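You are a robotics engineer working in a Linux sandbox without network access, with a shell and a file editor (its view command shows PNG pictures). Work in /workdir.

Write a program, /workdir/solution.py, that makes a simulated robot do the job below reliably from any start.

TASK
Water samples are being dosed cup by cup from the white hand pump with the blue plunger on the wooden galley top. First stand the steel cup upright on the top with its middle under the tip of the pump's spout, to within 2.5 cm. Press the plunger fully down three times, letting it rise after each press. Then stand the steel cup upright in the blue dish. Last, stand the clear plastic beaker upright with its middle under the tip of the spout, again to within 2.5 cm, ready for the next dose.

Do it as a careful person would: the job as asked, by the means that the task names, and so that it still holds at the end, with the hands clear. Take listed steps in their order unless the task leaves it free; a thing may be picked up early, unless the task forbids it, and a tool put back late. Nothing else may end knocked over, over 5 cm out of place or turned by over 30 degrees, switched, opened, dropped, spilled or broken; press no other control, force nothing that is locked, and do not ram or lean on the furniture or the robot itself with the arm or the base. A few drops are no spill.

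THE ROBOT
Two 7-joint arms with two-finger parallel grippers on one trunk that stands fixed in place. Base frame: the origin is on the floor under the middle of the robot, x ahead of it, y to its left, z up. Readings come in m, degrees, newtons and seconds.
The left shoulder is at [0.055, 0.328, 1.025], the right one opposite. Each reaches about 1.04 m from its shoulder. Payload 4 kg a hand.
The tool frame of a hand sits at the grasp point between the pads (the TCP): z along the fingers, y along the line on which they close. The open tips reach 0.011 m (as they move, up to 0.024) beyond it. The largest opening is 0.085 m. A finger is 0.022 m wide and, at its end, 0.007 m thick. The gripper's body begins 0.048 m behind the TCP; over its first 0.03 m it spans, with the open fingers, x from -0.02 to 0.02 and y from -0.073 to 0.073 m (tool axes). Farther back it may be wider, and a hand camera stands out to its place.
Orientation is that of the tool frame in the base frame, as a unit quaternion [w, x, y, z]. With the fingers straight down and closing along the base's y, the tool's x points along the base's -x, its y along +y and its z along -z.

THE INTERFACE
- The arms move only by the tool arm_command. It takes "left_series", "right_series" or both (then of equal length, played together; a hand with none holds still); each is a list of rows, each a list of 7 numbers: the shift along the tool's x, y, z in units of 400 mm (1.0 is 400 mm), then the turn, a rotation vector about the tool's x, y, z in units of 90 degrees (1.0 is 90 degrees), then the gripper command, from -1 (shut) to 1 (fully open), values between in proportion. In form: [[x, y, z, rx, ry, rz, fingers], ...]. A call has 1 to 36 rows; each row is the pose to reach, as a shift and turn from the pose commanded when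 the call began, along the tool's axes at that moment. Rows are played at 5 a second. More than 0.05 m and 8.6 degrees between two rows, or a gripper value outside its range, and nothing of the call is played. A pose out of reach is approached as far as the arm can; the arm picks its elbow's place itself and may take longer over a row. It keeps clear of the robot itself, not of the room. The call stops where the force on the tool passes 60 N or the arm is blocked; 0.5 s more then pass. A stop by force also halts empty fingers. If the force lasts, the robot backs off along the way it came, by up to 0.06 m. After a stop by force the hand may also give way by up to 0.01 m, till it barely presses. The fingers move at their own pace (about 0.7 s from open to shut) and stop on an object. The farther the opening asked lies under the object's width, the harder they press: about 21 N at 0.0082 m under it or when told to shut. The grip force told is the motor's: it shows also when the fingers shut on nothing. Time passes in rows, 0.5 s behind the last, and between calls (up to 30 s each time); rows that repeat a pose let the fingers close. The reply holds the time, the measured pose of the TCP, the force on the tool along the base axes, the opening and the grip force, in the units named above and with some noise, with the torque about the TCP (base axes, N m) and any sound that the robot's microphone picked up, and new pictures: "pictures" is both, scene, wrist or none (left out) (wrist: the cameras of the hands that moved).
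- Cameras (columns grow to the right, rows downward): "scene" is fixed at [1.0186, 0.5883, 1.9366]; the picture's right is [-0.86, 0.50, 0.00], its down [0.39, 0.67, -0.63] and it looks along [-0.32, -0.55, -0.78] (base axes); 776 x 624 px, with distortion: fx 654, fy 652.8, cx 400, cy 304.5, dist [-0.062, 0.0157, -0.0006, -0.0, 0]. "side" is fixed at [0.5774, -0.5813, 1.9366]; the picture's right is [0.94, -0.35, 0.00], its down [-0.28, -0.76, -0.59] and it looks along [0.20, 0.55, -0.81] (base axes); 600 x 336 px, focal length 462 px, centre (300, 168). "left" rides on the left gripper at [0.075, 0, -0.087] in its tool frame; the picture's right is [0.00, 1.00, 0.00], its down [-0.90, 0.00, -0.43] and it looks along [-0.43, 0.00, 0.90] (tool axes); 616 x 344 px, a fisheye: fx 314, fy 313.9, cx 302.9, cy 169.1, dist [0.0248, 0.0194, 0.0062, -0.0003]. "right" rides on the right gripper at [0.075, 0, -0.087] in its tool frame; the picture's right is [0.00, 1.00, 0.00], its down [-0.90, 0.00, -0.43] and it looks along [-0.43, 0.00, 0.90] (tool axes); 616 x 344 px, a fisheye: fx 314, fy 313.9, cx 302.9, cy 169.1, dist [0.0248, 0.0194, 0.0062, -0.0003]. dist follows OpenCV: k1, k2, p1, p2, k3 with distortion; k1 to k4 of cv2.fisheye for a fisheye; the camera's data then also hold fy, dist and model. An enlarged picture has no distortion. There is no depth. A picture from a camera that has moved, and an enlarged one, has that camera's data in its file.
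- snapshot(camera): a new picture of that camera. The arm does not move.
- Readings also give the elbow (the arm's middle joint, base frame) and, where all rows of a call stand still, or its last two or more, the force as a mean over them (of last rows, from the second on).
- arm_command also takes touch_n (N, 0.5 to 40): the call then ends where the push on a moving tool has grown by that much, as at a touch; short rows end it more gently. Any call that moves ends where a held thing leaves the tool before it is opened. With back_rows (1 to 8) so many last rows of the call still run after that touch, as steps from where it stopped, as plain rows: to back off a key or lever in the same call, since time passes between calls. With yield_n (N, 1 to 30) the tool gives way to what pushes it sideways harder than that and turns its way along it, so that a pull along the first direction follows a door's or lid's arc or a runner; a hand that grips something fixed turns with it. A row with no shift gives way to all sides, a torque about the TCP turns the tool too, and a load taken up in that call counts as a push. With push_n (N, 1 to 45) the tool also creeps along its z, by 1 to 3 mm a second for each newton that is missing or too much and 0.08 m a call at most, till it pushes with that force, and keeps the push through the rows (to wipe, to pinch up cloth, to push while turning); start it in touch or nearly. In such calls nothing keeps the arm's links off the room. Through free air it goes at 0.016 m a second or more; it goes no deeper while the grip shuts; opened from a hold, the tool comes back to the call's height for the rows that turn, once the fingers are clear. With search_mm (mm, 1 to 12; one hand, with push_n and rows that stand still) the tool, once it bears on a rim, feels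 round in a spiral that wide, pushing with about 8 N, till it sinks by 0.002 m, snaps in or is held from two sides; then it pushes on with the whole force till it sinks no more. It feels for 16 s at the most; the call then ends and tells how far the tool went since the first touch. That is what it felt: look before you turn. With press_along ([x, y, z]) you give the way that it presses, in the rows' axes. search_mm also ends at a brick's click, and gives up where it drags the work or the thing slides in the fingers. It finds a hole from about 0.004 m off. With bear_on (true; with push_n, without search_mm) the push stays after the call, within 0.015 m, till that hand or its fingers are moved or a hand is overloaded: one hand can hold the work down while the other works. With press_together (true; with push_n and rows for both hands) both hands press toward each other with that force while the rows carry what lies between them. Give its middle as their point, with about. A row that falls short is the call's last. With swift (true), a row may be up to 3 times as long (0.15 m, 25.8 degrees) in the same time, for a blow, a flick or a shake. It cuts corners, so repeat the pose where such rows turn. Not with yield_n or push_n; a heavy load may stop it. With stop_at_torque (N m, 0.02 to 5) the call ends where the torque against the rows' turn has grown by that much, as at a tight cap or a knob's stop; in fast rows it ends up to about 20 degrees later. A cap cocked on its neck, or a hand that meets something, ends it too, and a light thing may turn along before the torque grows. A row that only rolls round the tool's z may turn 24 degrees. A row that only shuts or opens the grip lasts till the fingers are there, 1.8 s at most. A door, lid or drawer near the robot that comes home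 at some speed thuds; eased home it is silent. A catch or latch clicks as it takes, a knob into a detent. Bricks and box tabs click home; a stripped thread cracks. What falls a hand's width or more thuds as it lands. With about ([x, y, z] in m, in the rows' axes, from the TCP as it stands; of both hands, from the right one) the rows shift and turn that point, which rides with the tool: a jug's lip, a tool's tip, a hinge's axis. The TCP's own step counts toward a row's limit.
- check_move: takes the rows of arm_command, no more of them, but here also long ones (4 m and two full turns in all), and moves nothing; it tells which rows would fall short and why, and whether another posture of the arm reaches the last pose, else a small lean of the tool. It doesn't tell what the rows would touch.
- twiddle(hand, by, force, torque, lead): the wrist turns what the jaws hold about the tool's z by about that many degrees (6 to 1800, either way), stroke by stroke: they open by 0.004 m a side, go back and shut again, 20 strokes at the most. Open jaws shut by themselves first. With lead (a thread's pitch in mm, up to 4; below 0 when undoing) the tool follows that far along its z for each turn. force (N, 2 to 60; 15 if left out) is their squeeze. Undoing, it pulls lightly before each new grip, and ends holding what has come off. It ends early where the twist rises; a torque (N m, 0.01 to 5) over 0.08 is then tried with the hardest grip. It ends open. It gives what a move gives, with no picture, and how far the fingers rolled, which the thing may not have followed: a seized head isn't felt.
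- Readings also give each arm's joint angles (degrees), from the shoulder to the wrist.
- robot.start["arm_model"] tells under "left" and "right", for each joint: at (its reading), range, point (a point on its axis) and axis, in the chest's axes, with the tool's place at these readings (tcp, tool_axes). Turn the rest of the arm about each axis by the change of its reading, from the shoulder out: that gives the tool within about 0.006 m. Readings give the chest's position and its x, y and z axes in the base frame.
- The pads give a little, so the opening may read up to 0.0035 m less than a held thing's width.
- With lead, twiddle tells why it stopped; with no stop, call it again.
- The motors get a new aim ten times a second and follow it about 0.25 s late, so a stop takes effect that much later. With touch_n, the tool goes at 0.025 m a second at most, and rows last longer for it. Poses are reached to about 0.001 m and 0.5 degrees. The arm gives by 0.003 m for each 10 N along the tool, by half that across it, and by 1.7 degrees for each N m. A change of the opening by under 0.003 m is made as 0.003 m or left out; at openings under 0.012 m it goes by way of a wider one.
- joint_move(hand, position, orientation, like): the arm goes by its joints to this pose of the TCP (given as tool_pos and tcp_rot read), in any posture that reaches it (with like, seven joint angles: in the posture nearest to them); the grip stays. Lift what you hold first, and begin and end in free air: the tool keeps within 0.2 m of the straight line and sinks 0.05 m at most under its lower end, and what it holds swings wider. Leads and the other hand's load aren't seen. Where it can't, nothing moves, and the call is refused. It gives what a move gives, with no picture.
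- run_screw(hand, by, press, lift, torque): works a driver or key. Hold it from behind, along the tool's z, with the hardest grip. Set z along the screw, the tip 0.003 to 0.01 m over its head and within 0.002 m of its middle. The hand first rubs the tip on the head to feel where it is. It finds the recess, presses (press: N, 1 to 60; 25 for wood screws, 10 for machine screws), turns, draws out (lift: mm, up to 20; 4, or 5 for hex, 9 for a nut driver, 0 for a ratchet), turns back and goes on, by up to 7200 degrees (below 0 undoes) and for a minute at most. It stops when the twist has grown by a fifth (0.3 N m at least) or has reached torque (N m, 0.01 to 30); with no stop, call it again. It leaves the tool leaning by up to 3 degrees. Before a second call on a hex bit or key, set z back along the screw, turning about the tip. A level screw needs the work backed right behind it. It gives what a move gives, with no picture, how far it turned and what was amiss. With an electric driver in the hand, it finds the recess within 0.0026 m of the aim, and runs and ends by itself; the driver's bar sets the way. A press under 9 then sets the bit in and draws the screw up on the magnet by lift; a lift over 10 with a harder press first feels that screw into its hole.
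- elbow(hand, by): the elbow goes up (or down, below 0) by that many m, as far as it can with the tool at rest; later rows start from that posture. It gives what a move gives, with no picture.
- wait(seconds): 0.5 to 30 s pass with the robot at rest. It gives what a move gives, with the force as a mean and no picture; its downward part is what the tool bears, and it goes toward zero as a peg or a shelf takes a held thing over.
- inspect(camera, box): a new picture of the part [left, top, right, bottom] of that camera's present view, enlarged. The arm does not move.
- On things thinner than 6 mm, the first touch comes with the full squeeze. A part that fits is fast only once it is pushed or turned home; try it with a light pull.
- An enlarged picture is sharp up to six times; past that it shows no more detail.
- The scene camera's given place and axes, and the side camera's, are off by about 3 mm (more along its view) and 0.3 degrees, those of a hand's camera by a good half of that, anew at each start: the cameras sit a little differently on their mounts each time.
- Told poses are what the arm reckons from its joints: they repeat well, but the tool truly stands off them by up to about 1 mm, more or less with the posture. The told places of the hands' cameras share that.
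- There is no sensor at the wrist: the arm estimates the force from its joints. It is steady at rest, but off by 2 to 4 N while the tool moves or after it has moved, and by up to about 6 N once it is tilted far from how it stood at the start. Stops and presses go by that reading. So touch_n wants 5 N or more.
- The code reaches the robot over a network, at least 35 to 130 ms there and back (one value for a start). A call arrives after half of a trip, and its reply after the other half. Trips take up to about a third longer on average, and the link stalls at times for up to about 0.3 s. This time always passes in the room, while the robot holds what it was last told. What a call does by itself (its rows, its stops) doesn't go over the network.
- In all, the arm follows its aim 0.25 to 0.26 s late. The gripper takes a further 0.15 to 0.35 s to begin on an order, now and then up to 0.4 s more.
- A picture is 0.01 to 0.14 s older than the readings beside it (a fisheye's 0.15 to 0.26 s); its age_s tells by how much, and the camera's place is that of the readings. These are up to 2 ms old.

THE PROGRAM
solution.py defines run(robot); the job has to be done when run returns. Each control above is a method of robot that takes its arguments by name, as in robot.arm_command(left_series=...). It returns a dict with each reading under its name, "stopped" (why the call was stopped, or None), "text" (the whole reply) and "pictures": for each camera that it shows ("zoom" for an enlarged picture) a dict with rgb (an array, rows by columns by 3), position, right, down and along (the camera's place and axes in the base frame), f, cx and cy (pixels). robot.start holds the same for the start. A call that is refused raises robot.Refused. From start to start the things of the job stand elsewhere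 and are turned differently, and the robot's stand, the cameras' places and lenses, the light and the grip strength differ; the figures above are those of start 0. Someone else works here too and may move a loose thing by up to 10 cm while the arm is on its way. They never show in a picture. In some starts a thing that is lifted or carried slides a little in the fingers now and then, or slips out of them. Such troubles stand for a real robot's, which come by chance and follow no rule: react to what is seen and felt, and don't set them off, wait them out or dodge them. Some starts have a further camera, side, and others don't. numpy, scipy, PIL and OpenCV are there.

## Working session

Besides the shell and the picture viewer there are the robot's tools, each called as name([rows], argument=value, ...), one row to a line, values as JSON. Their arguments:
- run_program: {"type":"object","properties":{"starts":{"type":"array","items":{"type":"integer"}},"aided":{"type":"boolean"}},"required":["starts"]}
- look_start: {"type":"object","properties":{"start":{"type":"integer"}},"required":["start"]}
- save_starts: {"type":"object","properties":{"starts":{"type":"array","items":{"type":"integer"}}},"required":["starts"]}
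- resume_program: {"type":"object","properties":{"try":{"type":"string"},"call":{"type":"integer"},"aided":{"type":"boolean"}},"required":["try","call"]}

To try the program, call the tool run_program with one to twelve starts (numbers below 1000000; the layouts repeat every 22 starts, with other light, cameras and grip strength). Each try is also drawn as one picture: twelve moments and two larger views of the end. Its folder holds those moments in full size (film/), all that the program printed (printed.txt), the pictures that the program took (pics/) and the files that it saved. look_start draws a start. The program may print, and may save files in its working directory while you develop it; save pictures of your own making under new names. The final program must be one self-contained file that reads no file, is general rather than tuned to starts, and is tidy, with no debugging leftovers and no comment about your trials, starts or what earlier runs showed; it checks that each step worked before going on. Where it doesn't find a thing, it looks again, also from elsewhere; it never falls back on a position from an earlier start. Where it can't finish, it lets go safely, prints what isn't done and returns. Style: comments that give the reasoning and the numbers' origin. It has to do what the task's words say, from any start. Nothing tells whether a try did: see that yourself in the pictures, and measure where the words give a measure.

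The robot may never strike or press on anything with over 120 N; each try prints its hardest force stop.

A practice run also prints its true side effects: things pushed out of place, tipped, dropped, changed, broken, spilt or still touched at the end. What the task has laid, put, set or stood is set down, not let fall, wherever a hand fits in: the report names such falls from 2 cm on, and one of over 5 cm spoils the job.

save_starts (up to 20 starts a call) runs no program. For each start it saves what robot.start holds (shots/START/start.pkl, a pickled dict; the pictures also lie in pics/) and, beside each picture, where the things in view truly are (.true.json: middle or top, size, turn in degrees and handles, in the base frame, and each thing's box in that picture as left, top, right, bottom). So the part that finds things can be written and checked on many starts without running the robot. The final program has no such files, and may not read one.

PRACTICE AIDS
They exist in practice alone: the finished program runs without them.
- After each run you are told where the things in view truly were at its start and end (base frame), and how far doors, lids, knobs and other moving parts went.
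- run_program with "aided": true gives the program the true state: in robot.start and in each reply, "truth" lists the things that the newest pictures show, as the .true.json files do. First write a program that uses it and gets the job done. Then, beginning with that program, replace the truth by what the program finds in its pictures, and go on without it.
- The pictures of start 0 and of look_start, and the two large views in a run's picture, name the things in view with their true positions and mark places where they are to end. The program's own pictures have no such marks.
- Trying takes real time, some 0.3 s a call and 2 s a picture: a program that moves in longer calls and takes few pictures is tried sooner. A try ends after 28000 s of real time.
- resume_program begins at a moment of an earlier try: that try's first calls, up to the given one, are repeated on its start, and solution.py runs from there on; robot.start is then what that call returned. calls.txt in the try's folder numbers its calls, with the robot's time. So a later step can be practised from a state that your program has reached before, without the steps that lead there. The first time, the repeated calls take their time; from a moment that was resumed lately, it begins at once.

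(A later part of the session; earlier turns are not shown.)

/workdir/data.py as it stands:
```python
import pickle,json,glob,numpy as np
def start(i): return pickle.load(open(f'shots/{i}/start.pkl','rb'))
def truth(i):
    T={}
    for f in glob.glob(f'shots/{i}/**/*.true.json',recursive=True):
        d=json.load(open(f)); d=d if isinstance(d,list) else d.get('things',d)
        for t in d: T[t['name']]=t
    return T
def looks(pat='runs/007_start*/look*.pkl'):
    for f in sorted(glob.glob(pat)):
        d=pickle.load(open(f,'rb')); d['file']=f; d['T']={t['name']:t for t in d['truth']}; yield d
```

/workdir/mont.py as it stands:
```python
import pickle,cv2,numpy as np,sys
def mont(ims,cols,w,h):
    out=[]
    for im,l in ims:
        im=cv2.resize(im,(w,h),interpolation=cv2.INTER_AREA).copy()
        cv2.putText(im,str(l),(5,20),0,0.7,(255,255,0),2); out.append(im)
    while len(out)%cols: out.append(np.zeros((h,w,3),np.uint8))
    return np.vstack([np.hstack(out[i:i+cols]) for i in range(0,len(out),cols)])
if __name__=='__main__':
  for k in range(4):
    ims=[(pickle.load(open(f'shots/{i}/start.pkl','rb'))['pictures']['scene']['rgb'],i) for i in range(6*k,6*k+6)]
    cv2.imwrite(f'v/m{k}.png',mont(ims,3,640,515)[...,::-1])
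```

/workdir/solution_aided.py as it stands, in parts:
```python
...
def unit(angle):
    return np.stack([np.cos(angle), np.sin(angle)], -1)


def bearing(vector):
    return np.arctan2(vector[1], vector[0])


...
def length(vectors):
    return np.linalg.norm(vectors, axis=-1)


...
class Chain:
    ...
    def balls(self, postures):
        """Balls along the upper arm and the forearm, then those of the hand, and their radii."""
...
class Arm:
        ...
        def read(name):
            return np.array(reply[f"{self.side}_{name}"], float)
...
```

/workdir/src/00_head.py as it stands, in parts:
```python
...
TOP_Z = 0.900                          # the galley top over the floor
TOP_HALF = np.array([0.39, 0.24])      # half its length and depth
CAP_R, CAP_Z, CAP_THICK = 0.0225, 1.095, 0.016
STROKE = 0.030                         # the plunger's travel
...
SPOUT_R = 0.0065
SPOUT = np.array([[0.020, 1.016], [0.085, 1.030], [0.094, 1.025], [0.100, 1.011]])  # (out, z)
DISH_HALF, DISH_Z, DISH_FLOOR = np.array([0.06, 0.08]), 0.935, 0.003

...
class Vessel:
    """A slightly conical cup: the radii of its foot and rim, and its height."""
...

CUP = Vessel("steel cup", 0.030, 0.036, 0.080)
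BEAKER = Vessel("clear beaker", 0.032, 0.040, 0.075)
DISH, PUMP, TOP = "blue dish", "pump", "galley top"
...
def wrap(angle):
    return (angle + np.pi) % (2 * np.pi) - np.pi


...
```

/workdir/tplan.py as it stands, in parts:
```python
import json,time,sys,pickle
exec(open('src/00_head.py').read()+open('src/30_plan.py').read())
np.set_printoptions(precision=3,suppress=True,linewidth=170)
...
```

View /workdir/v/a.png

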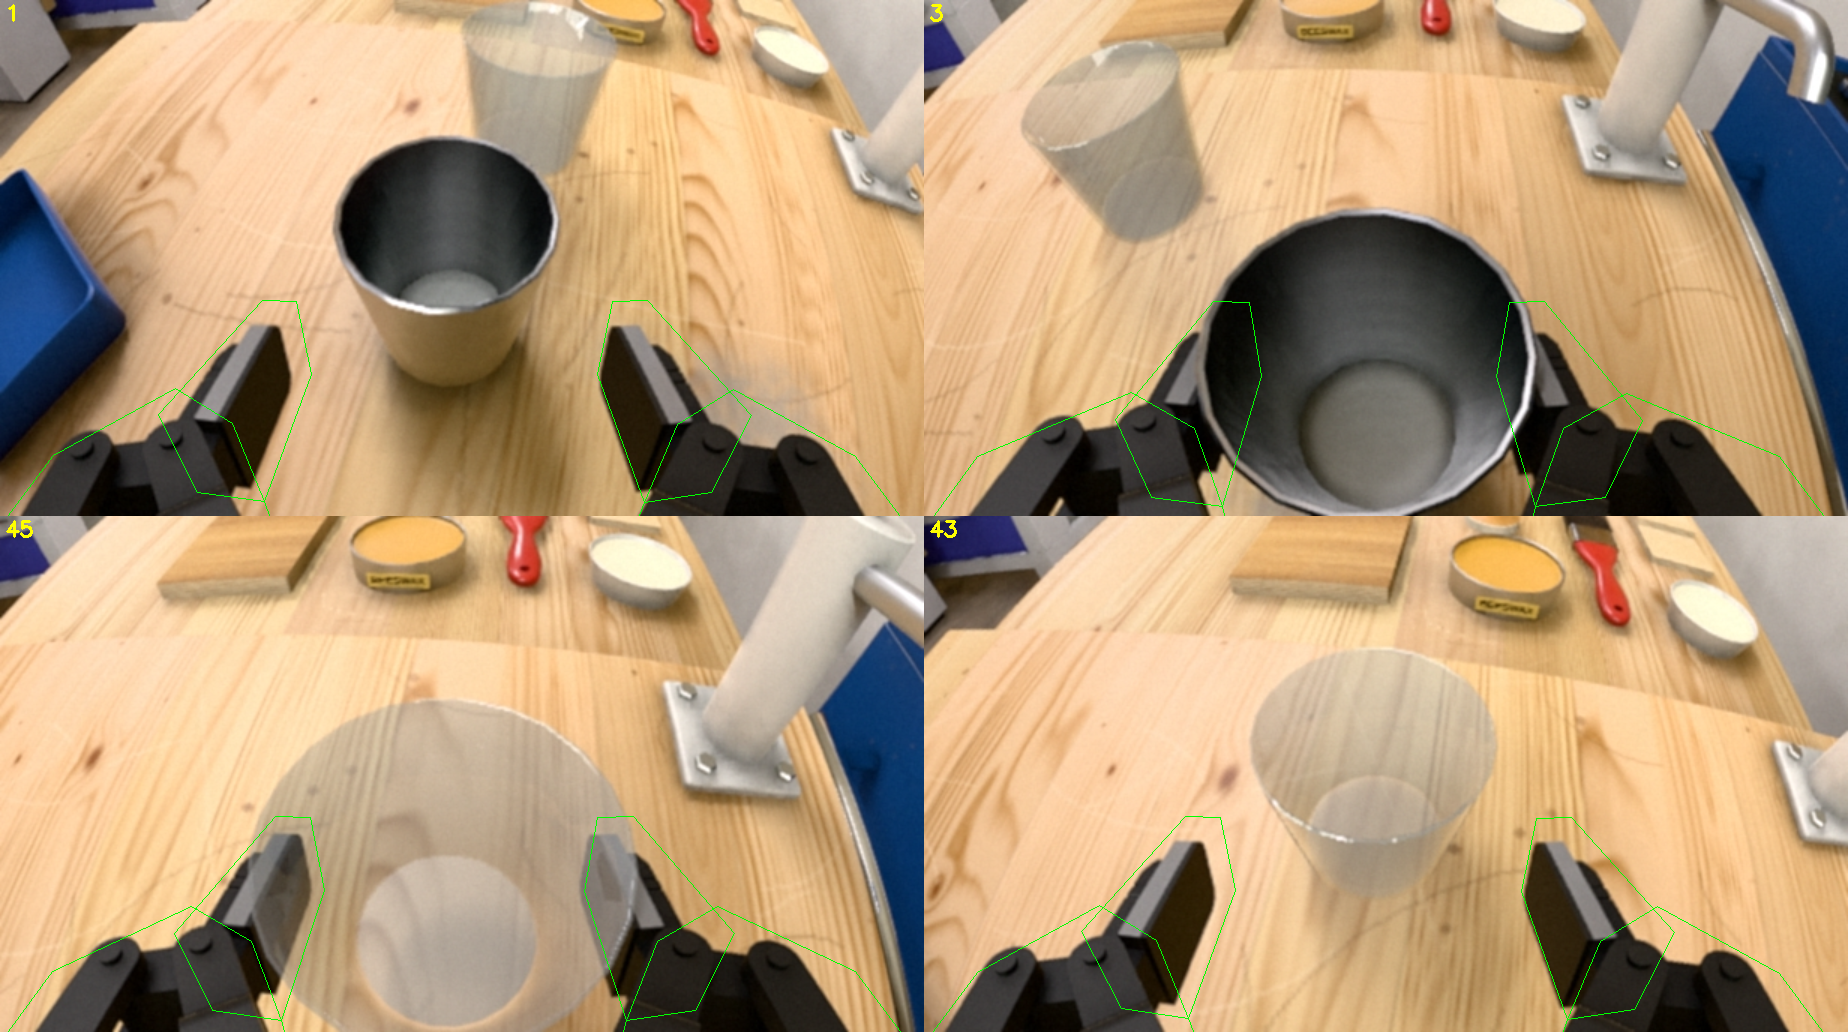

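```bash
cd /workdir && cat > src/20_eyes.py <<'EOF'


# -------------------------------------------------------------------------------------- seeing

class View:
    """A picture as logarithms of its colours, whose differences don't depend on the exposure."""

    def __init__(self, picture):
        self.camera = picture
        self.eye = np.array(picture["position"], float)
        self.axes = np.array([picture[axis] for axis in ("right", "down", "along")], float)
        # The 10 keeps the grain of near-black pixels small.
        self.logs = cv2.GaussianBlur(np.log(picture["rgb"].astype(np.float32) + 10), (0, 0), 0.7)

    def project(self, points):
        camera = self.camera
        x, y, z = np.moveaxis(((points - self.eye) @ self.axes.T).astype(np.float32), -1, 0)
        off_axis = np.hypot(x, y) + 1e-9
        angle = np.arctan2(off_axis, z)
        if camera.get("model") == "fisheye":
            radius = angle * np.polyval([*camera["dist"][::-1], 1], angle ** 2)
        else:
            radius = np.tan(np.minimum(angle, 1.2))      # 69 degrees is outside any picture
            radius = radius * np.polyval([*camera.get("dist", [0, 0])[1::-1], 1], radius ** 2)
        scale = radius / off_axis
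        return np.stack([camera["cx"] + camera["f"] * x * scale,
                         camera["cy"] + camera.get("fy", camera["f"]) * y * scale], -1)

    def colours(self, points):
        """The colours at a table of points; NaN where they're hidden or outside the picture."""
        return cv2.remap(self.logs, self.project(points).astype(np.float32), None,
                         cv2.INTER_LINEAR, borderValue=(np.nan,) * 3)

    def hide(self, points):
        """Blank out the convex body with these points."""
        pixels = np.clip(self.project(points), -5000, 5000).round().astype(np.int32)
        cv2.fillConvexPoly(self.logs, cv2.convexHull(pixels), (np.nan,) * 3)

    def hide_balls(self, centres, radii):
        for centre, radius in zip(centres, radii):
            self.hide(centre + radius * unit(CIRCLE) @ self.axes[:2])

    def pixel_size(self, pose):
        return length(np.r_[pose[:2], TOP_Z + 0.07] - self.eye) / self.camera["f"]


CIRCLE = np.linspace(0, 2 * np.pi, 24, endpoint=False)


def warmth(logs):
    """Red over blue: about 0.4 for the pine top, 0.1 for white and steel, -1 for blue plastic."""
    return logs[..., 0] - logs[..., 2]


def light(logs):
    return logs[..., 1]


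# Evidence from -1 to 1 that a material begins between two colours, one just inside an outline
# and one just outside it. Each divisor is about half of that material's usual step against pine.

def wood_edge(inside, outside):
    step = (light(inside) - light(outside) + warmth(inside) - warmth(outside)) / 0.3
    return np.where(warmth(inside) < 0.2, -0.5, step)


def blue_edge(inside, outside):
    return np.where(warmth(inside) > -0.25, -0.5, 0.2 + (warmth(outside) - warmth(inside)) / 0.7)


def pale_edge(inside, outside):
    greyer = (abs(warmth(outside) - 0.1) - abs(warmth(inside) - 0.1)) / 0.15
    step = np.maximum(greyer, (light(inside) - light(outside) - 0.3) / 0.4)
    return np.where(warmth(inside) < -0.25, -0.5, step)


def steel_edge(inside, outside):
    """The cup's mouth is dark, and grey even where the blue dish is all round it."""
    step = np.maximum((light(outside) - light(inside)) / 0.6,
                      (warmth(inside) - warmth(outside) - 0.2) / 0.5)
    return np.where(warmth(inside) < -0.6, -0.5, step)


def veil_edge(inside, outside):
    """Clear plastic lays a grey veil: it takes the colour out of pine and lightens what's dark.

    Across the pine's own grain, red changes by 0.6 of what blue does; that much is discounted.
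    """
    step = inside - outside
    on_pine = (warmth(outside) > 0.22) & (light(outside) > np.log(110))
    return np.where(on_pine, (0.6 * step[..., 2] - step[..., 0]) / 0.05, step[..., 0] / 0.15)


def lifted(flat, z):
    return np.concatenate([flat, np.broadcast_to(z, flat.shape[:-1])[..., None]], -1)


def to_base(local, poses):
    """Points given by x and y in the frames of many poses, one row for each pose."""
    ahead, left = unit(poses[:, 2:3]), unit(poses[:, 2:3] + np.pi / 2)
    return poses[:, None, :2] + local[..., :1] * ahead + local[..., 1:2] * left


def ring(poses, radius, z, angles=CIRCLE):
    return lifted(poses[:, None, :2] + radius * unit(angles), z)


def cone_outline(poses, eye, foot, rim, low, high, ends=True):
    """An upright cone as the eye sees it: its sides, the far part of its rim, the near of its foot."""
    toward = eye[:2] - poses[:, :2]
    facing = bearing(toward.T)[:, None]
    at_eye = foot + (rim - foot) * (eye[2] - low) / (high - low)
    flank = np.arccos(np.minimum(at_eye / length(toward)[:, None], 1))
    parts = [ring(poses, foot + share * (rim - foot), low + share * (high - low),
                  facing + flank * [-1, 1]) for share in np.linspace(0.1, 0.9, 5)]
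    if ends:
        parts += [ring(poses, rim, high, facing + flank + (np.pi - flank) * np.linspace(0, 2, 18)),
                  ring(poses, foot, low, facing + flank * np.linspace(-0.85, 0.85, 8))]
    return np.concatenate(parts, 1)


def box_outline(poses, eye, half, low, high, count=7):
    """A box's outline: the foot of each wall that faces the eye, and the top of the others."""
    along, parts = np.linspace(-0.8, 0.8, count), []
    for axis, sign in itertools.product((0, 1), (-1, 1)):
        local = np.roll(np.c_[np.full(count, sign), along], axis, 1) * half
        flat = to_base(local, poses)
        outward = sign * unit(poses[:, 2:3] + axis * np.pi / 2)
        parts.append(lifted(flat, np.where(((eye[:2] - flat) * outward).sum(-1) > 0, low, high)))
    return np.concatenate(parts, 1)


def spout_axis(poses, count=9):
    out = np.linspace(BARREL_R + 0.01, SPOUT[-1, 0], count)
    return lifted(to_base(np.c_[out, 0 * out], poses), np.interp(out, *SPOUT.T))


def outlines(thing, poses, eye, grow):
    """A thing's outlines at many poses, with its sizes grown a little, and their materials."""
    if thing == TOP:
        return [(wood_edge, box_outline(poses, eye, TOP_HALF + grow, TOP_Z, TOP_Z, 12))]
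    if thing == DISH:
        return [(blue_edge, box_outline(poses, eye, DISH_HALF + grow, TOP_Z + 0.003, DISH_Z))]
    if thing == PUMP:
        axis = spout_axis(poses)
        across = np.cross(np.gradient(axis, axis=1), axis - eye)
        across *= max(SPOUT_R + grow, 0) / length(across)[..., None]
        cap, barrel = CAP_R + grow, BARREL_R + grow
        return [(blue_edge, cone_outline(poses, eye, cap, cap, CAP_Z - CAP_THICK, CAP_Z)[:, 8::2]),
                (pale_edge, cone_outline(poses, eye, barrel, barrel, TOP_Z + 0.02, BARREL_Z, False)),
                (pale_edge, box_outline(poses, eye, PLATE_HALF + grow, TOP_Z, PLATE_Z, 4)),
                (pale_edge, np.concatenate([axis + across, axis - across], 1))]
    floor = TOP_Z + poses[:, 2:3]          # a vessel has no turn; its third number is its lift
    if thing == CUP:
        return [(steel_edge, ring(poses, CUP.rim - 0.0015 + grow, floor + CUP.height))]
    return [(veil_edge, cone_outline(poses, eye, thing.foot + grow, thing.rim + grow, 0, 0))]
EOF
```

```text
(no output)
```

```bash
cd /workdir && python3 - <<'EOF'
s=open('src/20_eyes.py').read()
s=s.replace('''    return [(veil_edge, cone_outline(poses, eye, thing.foot + grow, thing.rim + grow, 0, 0))]
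''','''    return [(veil_edge, cone_outline(poses, eye, thing.foot + grow, thing.rim + grow,
                                     floor, floor + thing.height))]


def match(view, thing, poses, slack):
    """For each pose, the mean evidence of edges within some slack, and the share that's in sight."""
    if len(poses) > 4000:
        return np.hstack([match(view, thing, half, slack) for half in np.array_split(poses, 2)])
    evidence = []
    for (edge, inner), (_, outer) in zip(*(outlines(thing, poses, view.eye, sign * slack)
                                           for sign in (-1, 1))):
        inside, outside = view.colours(inner), view.colours(outer)
        hidden = np.isnan(inside + outside)[..., 0]
        evidence.append(np.where(hidden, np.nan, np.clip(edge(inside, outside), -1, 1)))
    evidence = np.concatenate(evidence, 1)
    return np.array([np.nan_to_num(evidence).mean(1), np.isfinite(evidence).mean(1)])


def grid(*axes):
    return np.stack(np.meshgrid(*axes, indexing="ij"), -1).reshape(-1, len(axes))
''')
open('src/20_eyes.py','w').write(s)
EOF
cat > tsee.py <<'EOF'
import sys,time
exec(''.join(open(f'src/{n}.py').read() for n in ('00_head','20_eyes','30_plan','40_arm')))
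from data import start,truth,looks
np.set_printoptions(precision=3,suppress=True,linewidth=170)
NAMES={CUP:'steel cup',BEAKER:'mixing beaker',DISH:'weighing dish',PUMP:'galley pump plunger',TOP:'galley top'}
def true_places(T,T0=None):
    P={}
    top=T.get('galley top') or T0['galley top']
    P[TOP]=np.r_[top['top'][:2],np.radians(top['yaw'])]
    pp=T.get(NAMES[PUMP]) or T0[NAMES[PUMP]]; P[PUMP]=np.r_[pp['centre'][:2],P[TOP][2]-np.pi/2]
    if NAMES[DISH] in T: P[DISH]=np.r_[T[NAMES[DISH]]['centre'][:2],np.radians(T[NAMES[DISH]]['yaw'])]
    for v in (CUP,BEAKER):
        if NAMES[v] in T: c=T[NAMES[v]]['centre']; P[v]=np.r_[c[:2],round(c[2]-v.height/2-TOP_Z,3)]
    return P
def draw(pic,P,scale=2,col=(0,255,0),im=None):
    v=View(pic); im=cv2.resize(pic['rgb'],None,fx=scale,fy=scale,interpolation=cv2.INTER_CUBIC) if im is None else im
    for t,p in P.items():
        for _,pts in outlines(t,p[None],v.eye,0):
            for u in v.project(pts[0]): cv2.circle(im,tuple(np.round((u+.5)*scale-.5).astype(int).tolist()),2,col,-1)
    return im
EOF
python3 - <<'EOF'
exec(open('tsee.py').read())
from mont import mont; from PIL import Image
ims=[]
for f in ('7/look000','2/look006','3/look041','12/look007'):
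    d=next(looks(f'runs/007_start{f}.pkl')); i=int(f.split('/')[0])
    ims.append((draw(d['pics'][d['side']],true_places(d['T'],truth(i))),f))
Image.fromarray(mont(ims,2,986,550)).save('v/a.png')
EOF
```

```text
Traceback (most recent call last):
  File "<stdin>", line 5, in <module>
StopIteration
```

View /workdir/v/a.png

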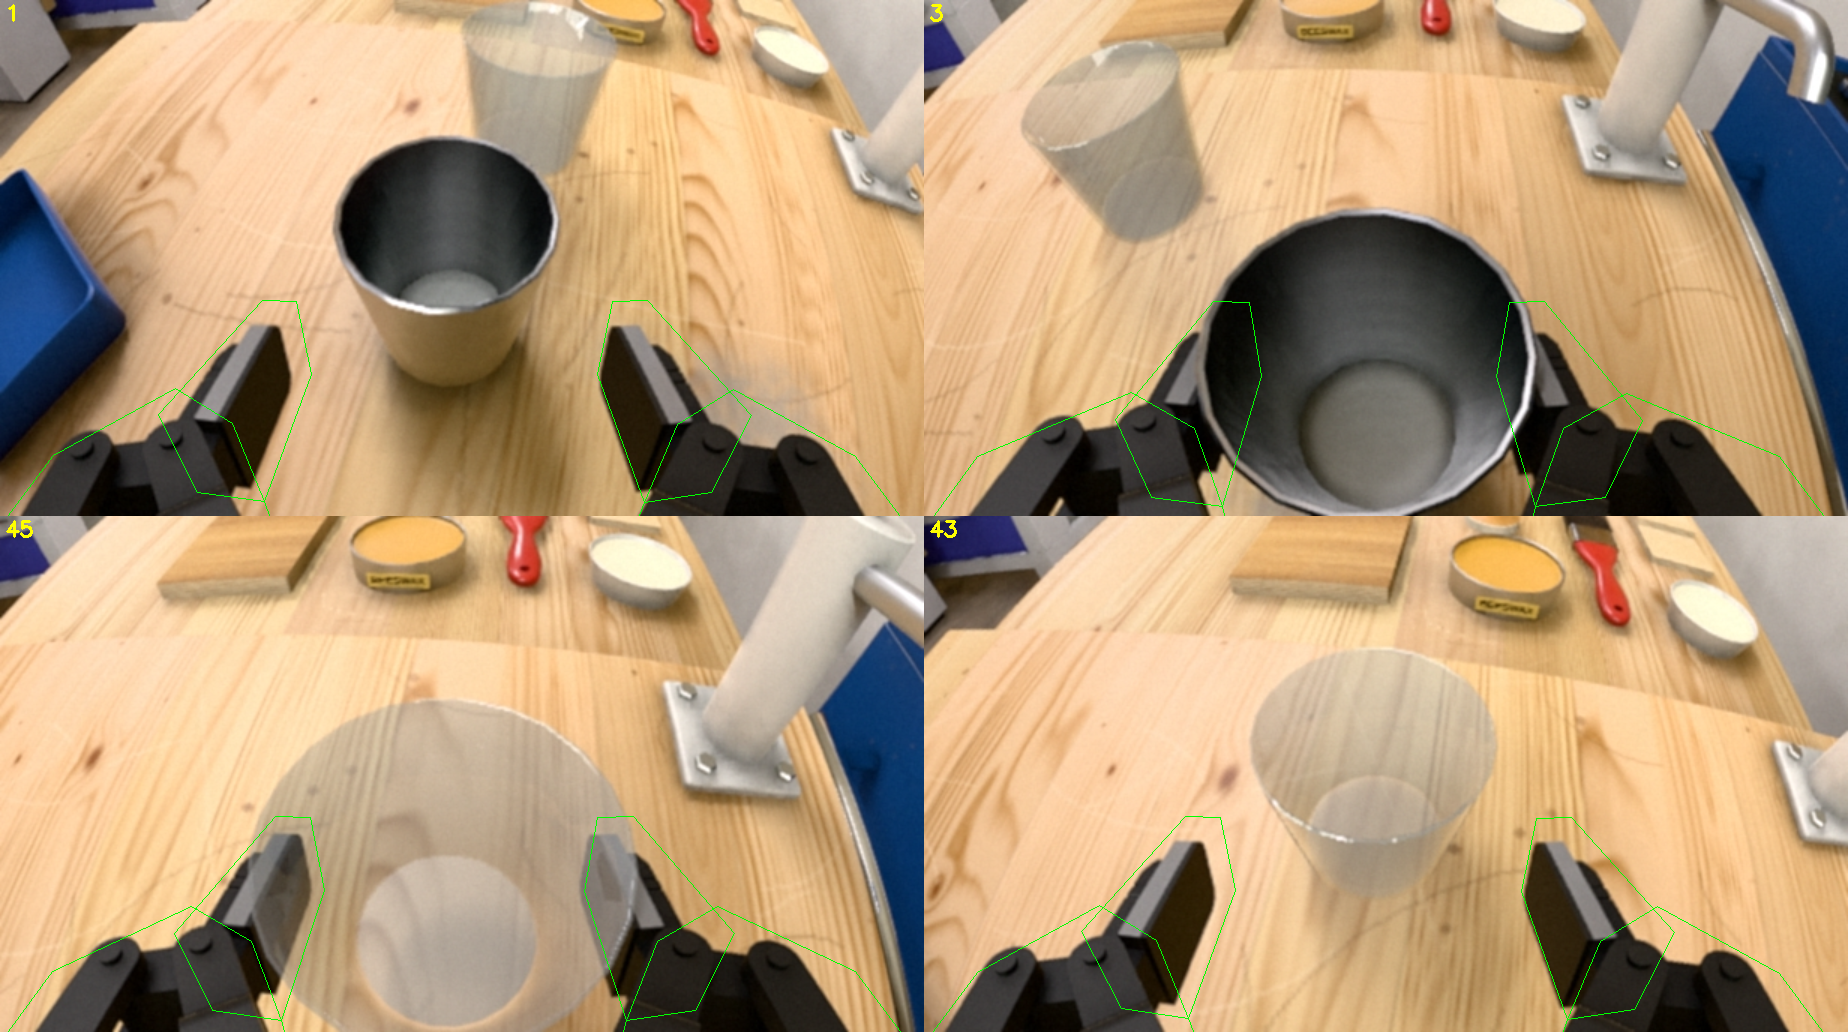

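```bash
cd /workdir && python3 - <<'EOF'
exec(open('tsee.py').read())
from mont import mont; from PIL import Image
ims=[]
for f in ('7/look000','2/look006','3/look024','12/look007'):
    d=next(looks(f'runs/007_start{f}.pkl')); i=int(f.split('/')[0])
    ims.append((draw(d['pics'][d['side']],true_places(d['T'],truth(i))),f))
Image.fromarray(mont(ims,2,986,550)).save('v/a.png')
EOF
```

```text
(no output)
```

View /workdir/v/a.png

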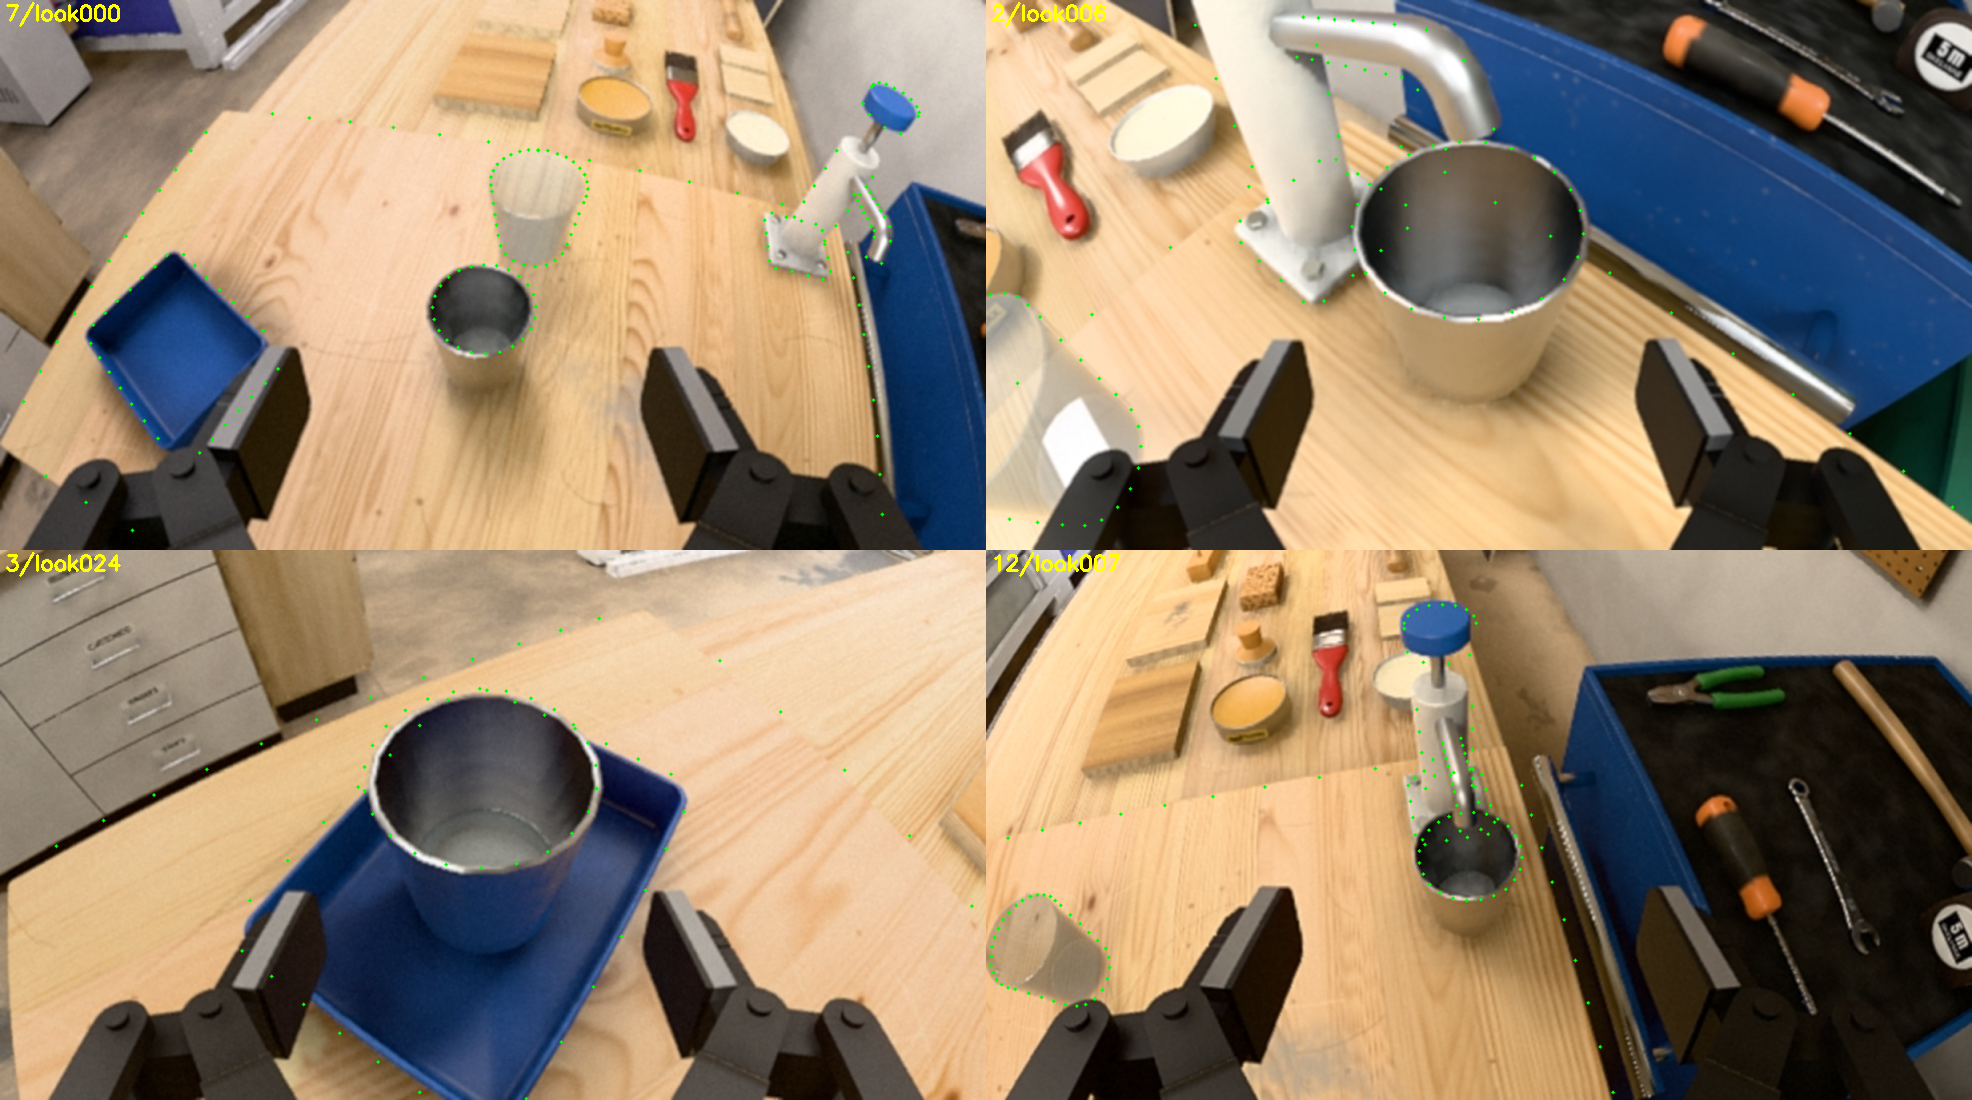

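```bash
cd /workdir && cat > t8.py <<'EOF'
exec(open('tsee.py').read())
from scipy.optimize import minimize
def hide_fingers(view,pose,width):
    p,R=pose; w=width/2
    for s in(-1,1):
        for box in ([(w-.003,0.015),(w+.009,0.015),(w-.003,-.03),(w+.016,-.03)],[(w+.016,-.022),(.076,-.045),(w-.003,-.03),(.02,-.07),(.076,-.07)]):
            view.hide(np.array([[x,s*y,z] for y,z in box for x in(-.012,.013)])@R.T+p)
D=[]
for d in looks():
    if d['held'] or d['width']<.08 or d['stance'][2]<.98: continue
    i=int(d['file'].split('start')[1].split('/')[0]); v=View(d['pics'][d['side']]); hide_fingers(v,d['pose'],d['width'])
    D.append((v,true_places(d['T'],truth(i)),d))
print(len(D))
def edge(v,fn,f,sl=.0015):
    a,b=v.colours(f(-sl)),v.colours(f(sl)); return np.nansum(np.clip(fn(a,b),-1,1)+0*(a+b)[...,0])
def scan(name,vals,g):
    r=np.array([sum(g(v,P,x) for v,P,d in D) for x in vals]); print(name,'best',vals[r.argmax()],(r/r.max()).round(2))
A=np.arange
def dish(v,P,half,inset,top=DISH_Z):
    if DISH not in P: return 0
    def f(g):
        a=box_outline(P[DISH][None],v.eye,half+g,TOP_Z+.002,top); b=box_outline(P[DISH][None],v.eye,half-inset+g,TOP_Z+.002,top)
        return np.where(a[...,2:]<.91,b,a)
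    return edge(v,blue_edge,f)
scan('dish inset',A(0,.012,.001),lambda v,P,x:dish(v,P,DISH_HALF,x))
scan('dish half',A(-.005,.005,.001),lambda v,P,x:dish(v,P,DISH_HALF+x,x+.006))
up=lambda P,k:k in P and abs(P[k][2])<.0015
scan('beaker foot',A(.026,.036,.001),lambda v,P,x:edge(v,veil_edge,lambda g:cone_outline(P[BEAKER][None],v.eye,x+g,.04+g,.9,.975)) if up(P,BEAKER) else 0)
scan('beaker rim',A(.035,.044,.001),lambda v,P,x:edge(v,veil_edge,lambda g:cone_outline(P[BEAKER][None],v.eye,.031+g,x+g,.9,.975)) if up(P,BEAKER) else 0)
scan('cup rim',A(.030,.040,.001),lambda v,P,x:edge(v,steel_edge,lambda g:ring(P[CUP][None],x+g,.98)) if up(P,CUP) else 0)
scan('cup h',A(.974,.986,.001),lambda v,P,x:edge(v,steel_edge,lambda g:ring(P[CUP][None],.034+g,x)) if up(P,CUP) else 0)
scan('cap r',A(.018,.027,.001),lambda v,P,x:edge(v,blue_edge,lambda g:cone_outline(P[PUMP][None],v.eye,x+g,x+g,1.079,1.095)))
scan('cap low',A(1.072,1.088,.002),lambda v,P,x:edge(v,blue_edge,lambda g:cone_outline(P[PUMP][None],v.eye,.0225+g,.0225+g,x,1.095)))
scan('barrel r',A(.015,.025,.001),lambda v,P,x:edge(v,pale_edge,lambda g:cone_outline(P[PUMP][None],v.eye,x+g,x+g,.92,1.035,False)))
scan('plate',A(.03,.04,.001),lambda v,P,x:edge(v,pale_edge,lambda g:box_outline(P[PUMP][None],v.eye,x+g,.9,.906,4)))
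def tube(v,P,out,z,slope,r=.0065):
    ax=lifted(to_base(np.c_[out+np.array([-.003,0,.003])*np.cos(slope),[0,0,0]],P[PUMP][None]),z+np.array([-.003,0,.003])*np.sin(slope))
    c=np.cross(np.gradient(ax,axis=1),ax-v.eye); c/=length(c)[...,None]
    return edge(v,pale_edge,lambda g:np.concatenate([ax+c*(r+g),ax-c*(r+g)],1))
for o in (.035,.05,.065,.08,.09): scan(f'tube {o}',A(1.012,1.038,.002),lambda v,P,x:tube(v,P,o,x,.2 if o<.085 else -.5))
scan('nozzle',A(.09,.108,.002),lambda v,P,x:tube(v,P,x,1.015,-1.2))
scan('tube r',A(.004,.009,.0005),lambda v,P,x:tube(v,P,.065,1.026,.2,x))
for k in (0,1): scan('top',A(-.01,.011,.002),lambda v,P,x:edge(v,wood_edge,lambda g:box_outline(P[TOP][None],v.eye,TOP_HALF+g+x*np.eye(2)[k],.9,.9,12),.003))
EOF
python3 t8.py 2>&1 | grep -v Warn
```

```text
173
dish inset best 0.007 [-0.13  0.02  0.36  0.61  0.81  0.92  0.99  1.    0.99  0.96  0.95  0.92]
dish half best -0.003 [ 0.84  0.96  1.    0.95  0.83  0.58  0.28  0.08 -0.07 -0.18]
beaker foot best 0.029 [0.95 0.98 1.   1.   0.98 0.94 0.89 0.85 0.81 0.77]
beaker rim best 0.04000000000000001 [0.56 0.65 0.77 0.87 0.97 1.   0.97 0.87 0.76]
cup rim best 0.033 [0.16 0.48 0.79 1.   1.   0.81 0.53 0.26 0.15 0.1  0.08]
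cup h best 0.98 [0.39 0.48 0.59 0.72 0.85 0.96 1.   0.98 0.92 0.82 0.71 0.63 0.56]
cap r best 0.019 [ 0.92  1.    0.96  0.76  0.41  0.07 -0.22 -0.49 -0.61]
cap low best 1.084 [-0.03  0.03  0.1   0.32  0.68  0.94  1.    0.94  0.9 ]
barrel r best 0.020000000000000004 [0.27 0.42 0.61 0.79 0.92 1.   0.96 0.82 0.64 0.47 0.32]
plate best 0.036000000000000004 [0.32 0.46 0.63 0.78 0.91 1.   1.   0.91 0.78 0.61 0.42]
tube 0.035 best 1.022 [ 0.23  0.42  0.56  0.79  0.91  1.    0.64  0.56  0.71  0.75  0.74  0.42 -0.   -0.09]
tube 0.05 best 1.032 [0.08 0.15 0.26 0.29 0.36 0.56 0.8  0.85 0.82 0.92 1.   0.86 0.74 0.5 ]
tube 0.065 best 1.034 [0.26 0.23 0.21 0.19 0.3  0.47 0.61 0.88 0.89 0.83 0.94 1.   0.93 0.68]
tube 0.08 best 1.032 [0.42 0.5  0.53 0.55 0.61 0.64 0.68 0.75 0.91 0.99 1.   0.92 0.88 0.8 ]
tube 0.09 best 1.024 [0.43 0.49 0.61 0.7  0.8  0.9  1.   0.97 0.92 0.88 0.85 0.87 0.73 0.57]
nozzle best 0.096 [0.64 0.83 0.9  1.   0.83 0.65 0.48 0.3  0.21]
tube r best 0.006500000000000002 [0.9  0.88 0.87 0.89 0.95 1.   0.98 0.92 0.81 0.74]
top best -0.002 [ 0.1   0.24  0.58  0.86  1.    0.97  0.77  0.47  0.2   0.06 -0.1 ]
top best 0.0 [0.79 0.8  0.85 0.93 0.98 1.   0.95 0.92 0.88 0.86 0.86]
```

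```bash
cd /workdir && python3 - <<'EOF'
s=open('src/00_head.py').read()
s=s.replace("CAP_R, CAP_Z, CAP_THICK = 0.0225, 1.095, 0.016","CAP_R, CAP_Z, CAP_THICK = 0.022, 1.095, 0.014")
s=s.replace("[[0.020, 1.016], [0.085, 1.030], [0.094, 1.025], [0.100, 1.011]]","[[0.020, 1.020], [0.082, 1.032], [0.093, 1.025], [0.100, 1.011]]")
s=s.replace("DISH_HALF, DISH_Z, DISH_FLOOR = np.array([0.06, 0.08]), 0.935, 0.003","DISH_HALF, DISH_Z = np.array([0.06, 0.08]), 0.935\nDISH_TAPER, DISH_FLOOR = 0.007, 0.004  # its walls lean out by so much; its floor's thickness")
s=s.replace('Vessel("steel cup", 0.030, 0.036, 0.080)','Vessel("steel cup", 0.030, 0.036, 0.080)').replace('Vessel("clear beaker", 0.032,','Vessel("clear beaker", 0.030,')
open('src/00_head.py','w').write(s)
s=open('src/20_eyes.py').read()
s=s.replace('''    return np.where(warmth(inside) > -0.25, -0.5, 0.2 + (warmth(outside) - warmth(inside)) / 0.7)
''','''    """Blue against blue counts a little: a blue cart may be what's behind."""
    blue_in, blue_out = (np.clip((0.1 - warmth(side)) / 0.5, 0, 1) for side in (inside, outside))
    return 1.3 * blue_in - 0.8 * blue_out - 0.3
''')
s=s.replace('''def box_outline(poses, eye, half, low, high, count=7):''','''def box_outline(poses, eye, half, low, high, count, taper=0):''')
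s=s.replace('''        local = np.roll(np.c_[np.full(count, sign), along], axis, 1) * half
        flat = to_base(local, poses)
        outward = sign * unit(poses[:, 2:3] + axis * np.pi / 2)
        parts.append(lifted(flat, np.where(((eye[:2] - flat) * outward).sum(-1) > 0, low, high)))
''','''        side = np.roll(np.c_[np.full(count, sign), along], axis, 1)
        top = lifted(to_base(side * half, poses), high)
        foot = lifted(to_base(side * (half - taper), poses), low)
        normal = lifted(sign * (high - low) * unit(poses[:, 2:3] + axis * np.pi / 2), -taper)
        parts.append(np.where(((eye - top) * normal).sum(-1, keepdims=True) > 0, foot, top))
''')
s=s.replace("box_outline(poses, eye, DISH_HALF + grow, TOP_Z + 0.003, DISH_Z))]","box_outline(poses, eye, DISH_HALF - 0.001 + grow, TOP_Z + 0.002, DISH_Z,\n                                        7, DISH_TAPER))]")
s=s.replace("CUP.rim - 0.0015 + grow","CUP.rim - 0.0025 + grow")
s+='''

def lever(thing):
    """How far a thing's outline lies from the axis that it turns about; a vessel has no turn."""
    return {TOP: 0.4, DISH: 0.08, PUMP: 0.06}.get(thing, np.inf)


def refine(view, thing, pose, coarse):
    """The best pose within three coarse steps of one, its evidence, and the share in sight."""
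    blur = 1.2 * view.pixel_size(pose)
    for step in (coarse, coarse / 2.5, coarse / 6):
        shifts = step * np.arange(-3, 4)
        poses = pose + grid(shifts, shifts, np.unique(shifts[1:-1] / lever(thing)))
        score, _ = match(view, thing, poses, max(step, blur, 0.0015))
        pose = np.average(poses, 0, np.exp((score - score.max()) / 0.02))
    return pose, *match(view, thing, pose[None], max(step, blur, 0.002))[:, 0]
'''
open('src/20_eyes.py','w').write(s)
EOF
cat >> tsee.py <<'EOF'
def hide_fingers(view,pose,width):
    p,R=pose; w=width/2
    for s in(-1,1):
        for box in ([(w-.003,0.015),(w+.009,0.015),(w-.003,-.03),(w+.016,-.03)],[(w+.016,-.022),(.076,-.045),(w-.003,-.03),(.02,-.07),(.076,-.07)]):
            view.hide(np.array([[x,s*y,z] for y,z in box for x in(-.012,.013)])@R.T+p)
class FR: pass
def arms_of(s):
    r=FR(); r.start=s; return [Arm(r,k) for k in('right','left')]
def start_views(s,names=('scene','side','right','left')):
    arms=arms_of(s); V={}
    for n in names:
        v=V[n]=View(s['pictures'][n])
        for a in arms:
            if a.side==n: hide_fingers(v,a.pose,a.width)
            elif n in('scene','side'):
                c,r=a.chain.balls(a.posture[None]); v.hide_balls(c[0],r*1.15)
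    return V
EOF
cat > t9.py <<'EOF'
exec(open('tsee.py').read())
for i in range(40):
    s=start(i); P=true_places(truth(i)); V=start_views(s,('scene','side')); out=[]
    for n,v in V.items():
        t=time.time()
        poses=grid(np.arange(.2,1.1,.03),np.arange(-.99,1,.03),np.radians(np.arange(-180,0,6))); poses=poses[length(poses[:,:2])<1.1]
        sc,seen=match(v,TOP,poses,.025); k=sc.argmax(); far=(length(poses[:,:2]-P[TOP][:2])>.1)|(abs(wrap(2*(poses[:,2]-P[TOP][2])))>.5)
        p,e,se=refine(v,TOP,poses[k],.015)
        out.append(f'{n} true {sc[~far].max():.2f} false {sc[far].max():.2f} err {1000*length(p[:2]-P[TOP][:2]):4.0f} {np.degrees(wrap(2*(p[2]-P[TOP][2]))/2):5.1f} e {e:.2f} seen {se:.2f} {time.time()-t:.1f}s')
    print(i,*out,sep=' | ')
EOF
python3 t9.py 2>&1
```

```text
0 | scene true 0.69 false 0.53 err    7   0.1 e 0.69 seen 0.83 0.9s | side true 0.63 false 0.59 err    3   0.3 e 0.63 seen 0.92 0.9s
1 | scene true 0.55 false 0.45 err    3   0.1 e 0.49 seen 1.00 0.8s | side true 0.67 false 0.56 err    5   0.1 e 0.78 seen 0.94 0.7s
2 | scene true 0.76 false 0.45 err    2   0.3 e 0.61 seen 0.88 0.8s | side true 0.60 false 0.34 err    4   0.3 e 0.54 seen 0.75 0.8s
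3 | scene true 0.82 false 0.52 err   10   0.3 e 0.69 seen 1.00 0.7s | side true 0.64 false 0.44 err    9  -0.1 e 0.49 seen 0.75 0.7s
4 | scene true 0.78 false 0.48 err    9  -0.6 e 0.50 seen 0.92 0.7s | side true 0.74 false 0.57 err    3   0.0 e 0.70 seen 0.83 0.7s
5 | scene true 0.85 false 0.50 err    8   0.1 e 0.45 seen 1.00 0.8s | side true 0.66 false 0.56 err    2   0.0 e 0.76 seen 0.98 0.7s
6 | scene true 0.60 false 0.39 err    2  -0.2 e 0.57 seen 0.83 0.8s | side true 0.87 false 0.57 err    2   0.0 e 0.74 seen 1.00 0.7s
7 | scene true 0.80 false 0.51 err    4  -0.0 e 0.74 seen 0.88 0.8s | side true 0.97 false 0.55 err    9  -0.1 e 0.86 seen 1.00 0.8s
8 | scene true 0.89 false 0.52 err    0  -0.4 e 0.91 seen 1.00 0.8s | side true 0.71 false 0.45 err    2  -0.1 e 0.74 seen 0.83 0.8s
9 | scene true 0.82 false 0.50 err   11   0.3 e 0.74 seen 1.00 0.8s | side true 0.76 false 0.49 err    4  -0.4 e 0.58 seen 0.94 0.7s
10 | scene true 0.69 false 0.51 err    7   0.1 e 0.59 seen 1.00 0.8s | side true 0.72 false 0.46 err    6   0.3 e 0.87 seen 0.98 0.8s
11 | scene true 0.88 false 0.51 err   12  -0.1 e 0.83 seen 1.00 0.8s | side true 0.88 false 0.46 err    4  -0.1 e 0.88 seen 1.00 0.8s
12 | scene true 0.55 false 0.56 err  227  89.5 e 0.43 seen 1.00 0.8s | side true 0.56 false 0.38 err    3   0.5 e 0.65 seen 0.73 0.8s
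13 | scene true 0.79 false 0.49 err    2  -0.4 e 0.79 seen 0.88 0.8s | side true 1.00 false 0.51 err    4   0.1 e 0.96 seen 1.00 0.8s
14 | scene true 0.89 false 0.49 err   10   0.4 e 0.64 seen 1.00 0.9s | side true 0.66 false 0.51 err    4   0.4 e 0.65 seen 0.79 0.8s
15 | scene true 0.92 false 0.58 err    1  -0.0 e 0.59 seen 1.00 0.9s | side true 0.53 false 0.49 err    2   0.4 e 0.63 seen 0.88 0.8s
16 | scene true 0.97 false 0.57 err    5   0.1 e 0.94 seen 1.00 0.8s | side true 0.78 false 0.59 err    6  -0.1 e 0.83 seen 0.88 0.8s
17 | scene true 0.47 false 0.40 err   13  -0.1 e 0.47 seen 0.88 0.8s | side true 0.92 false 0.57 err    7  -0.2 e 0.83 seen 1.00 0.8s
18 | scene true 1.00 false 0.60 err    5  -0.2 e 0.86 seen 1.00 0.9s | side true 0.79 false 0.52 err    2  -0.2 e 0.73 seen 0.83 0.8s
19 | scene true 0.91 false 0.49 err    3   0.0 e 0.65 seen 0.98 0.8s | side true 0.96 false 0.50 err    5  -0.0 e 0.94 seen 1.00 0.8s
20 | scene true 0.75 false 0.58 err   10  -0.3 e 0.51 seen 0.96 0.8s | side true 0.76 false 0.60 err    5  -0.1 e 0.97 seen 1.00 0.8s
21 | scene true 0.64 false 0.48 err   17  -0.2 e 0.64 seen 0.81 0.8s | side true 0.60 false 0.46 err    6   0.6 e 0.33 seen 0.73 0.8s
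22 | scene true 0.69 false 0.58 err    9  -0.2 e 0.55 seen 0.83 0.8s | side true 0.73 false 0.53 err    6  -0.2 e 0.77 seen 0.81 0.8s
23 | scene true 0.81 false 0.58 err   14  -0.2 e 0.66 seen 1.00 0.9s | side true 0.69 false 0.55 err   16   0.5 e 0.65 seen 1.00 0.8s
24 | scene true 0.56 false 0.49 err    8  -0.1 e 0.68 seen 0.94 0.8s | side true 0.58 false 0.39 err    2   0.4 e 0.55 seen 0.71 0.8s
25 | scene true 0.92 false 0.56 err    5  -0.2 e 0.96 seen 1.00 0.8s | side true 0.72 false 0.49 err    2  -0.2 e 0.67 seen 0.79 0.8s
26 | scene true 0.89 false 0.50 err    4  -0.0 e 0.92 seen 1.00 0.8s | side true 0.72 false 0.50 err    4   0.1 e 0.44 seen 0.81 0.8s
27 | scene true 0.58 false 0.39 err    3  -0.0 e 0.55 seen 0.83 0.7s | side true 0.95 false 0.61 err    5  -0.1 e 0.77 seen 1.00 0.7s
28 | scene true 0.68 false 0.42 err    8  -0.5 e 0.63 seen 0.92 0.8s | side true 0.84 false 0.54 err    4  -0.0 e 0.92 seen 1.00 0.7s
29 | scene true 0.90 false 0.41 err    8   0.3 e 0.64 seen 1.00 0.8s | side true 0.73 false 0.47 err    5  -0.2 e 0.72 seen 0.83 0.7s
30 | scene true 0.91 false 0.48 err    7   0.2 e 0.96 seen 1.00 0.8s | side true 0.70 false 0.42 err    5  -0.4 e 0.68 seen 0.83 0.8s
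31 | scene true 0.78 false 0.51 err   15  -0.1 e 0.66 seen 0.98 0.8s | side true 0.52 false 0.50 err    1  -0.0 e 0.75 seen 0.92 0.7s
32 | scene true 0.96 false 0.50 err    5  -0.0 e 0.82 seen 1.00 0.8s | side true 0.71 false 0.52 err    8   0.3 e 0.89 seen 1.00 0.8s
33 | scene true 0.76 false 0.46 err   10  -0.1 e 0.74 seen 0.90 0.7s | side true 0.94 false 0.57 err    3   0.0 e 0.87 seen 1.00 0.7s
34 | scene true 0.78 false 0.41 err    5  -0.1 e 0.79 seen 1.00 0.8s | side true 0.49 false 0.46 err    2  -0.0 e 0.59 seen 1.00 0.8s
35 | scene true 0.61 false 0.40 err    9   0.1 e 0.47 seen 0.92 0.8s | side true 0.97 false 0.55 err    5   0.2 e 0.99 seen 1.00 0.8s
36 | scene true 0.84 false 0.54 err    2   0.2 e 0.80 seen 1.00 0.8s | side true 0.73 false 0.49 err    3  -0.2 e 0.66 seen 0.77 0.8s
37 | scene true 0.83 false 0.43 err    6   0.1 e 0.78 seen 0.90 0.8s | side true 0.80 false 0.51 err    2  -0.4 e 0.82 seen 1.00 0.8s
38 | scene true 0.91 false 0.48 err    9  -0.2 e 0.65 seen 1.00 0.8s | side true 1.00 false 0.75 err    5   0.1 e 1.00 seen 1.00 0.7s
39 | scene true 0.86 false 0.54 err    9  -0.2 e 0.92 seen 1.00 0.8s | side true 0.43 false 0.37 err    5  -0.5 e 0.33 seen 0.69 0.8s
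```

```bash
cd /workdir && python3 - <<'EOF'
s=open('src/20_eyes.py').read()
s=s.replace('''def wood_edge(inside, outside):
    step = (light(inside) - light(outside) + warmth(inside) - warmth(outside)) / 0.3
    return np.where(warmth(inside) < 0.2, -0.5, step)
''','''def pine(logs):
    return (warmth(logs) > 0.22) & (light(logs) > np.log(110))


def pine_edge(inside, outside):
    """The bench behind the galley is of the same wood, so no step at all counts a little."""
    step = (light(inside) - light(outside) + warmth(inside) - warmth(outside)) / 0.3
    return np.where(pine(inside), np.maximum(step, 0.2 * pine(outside)), -1)
''')
s=s.replace('''    on_pine = (warmth(outside) > 0.22) & (light(outside) > np.log(110))
    return np.where(on_pine,''','''    return np.where(pine(outside),''').replace('wood_edge','pine_edge')
open('src/20_eyes.py','w').write(s)
EOF
python3 t9.py 2>&1 | awk '{print $1,$5,$7,$9,$10,"|",$19,$21,$23,$24}' | column -c 160
```

```text
bash: column: command not found
```

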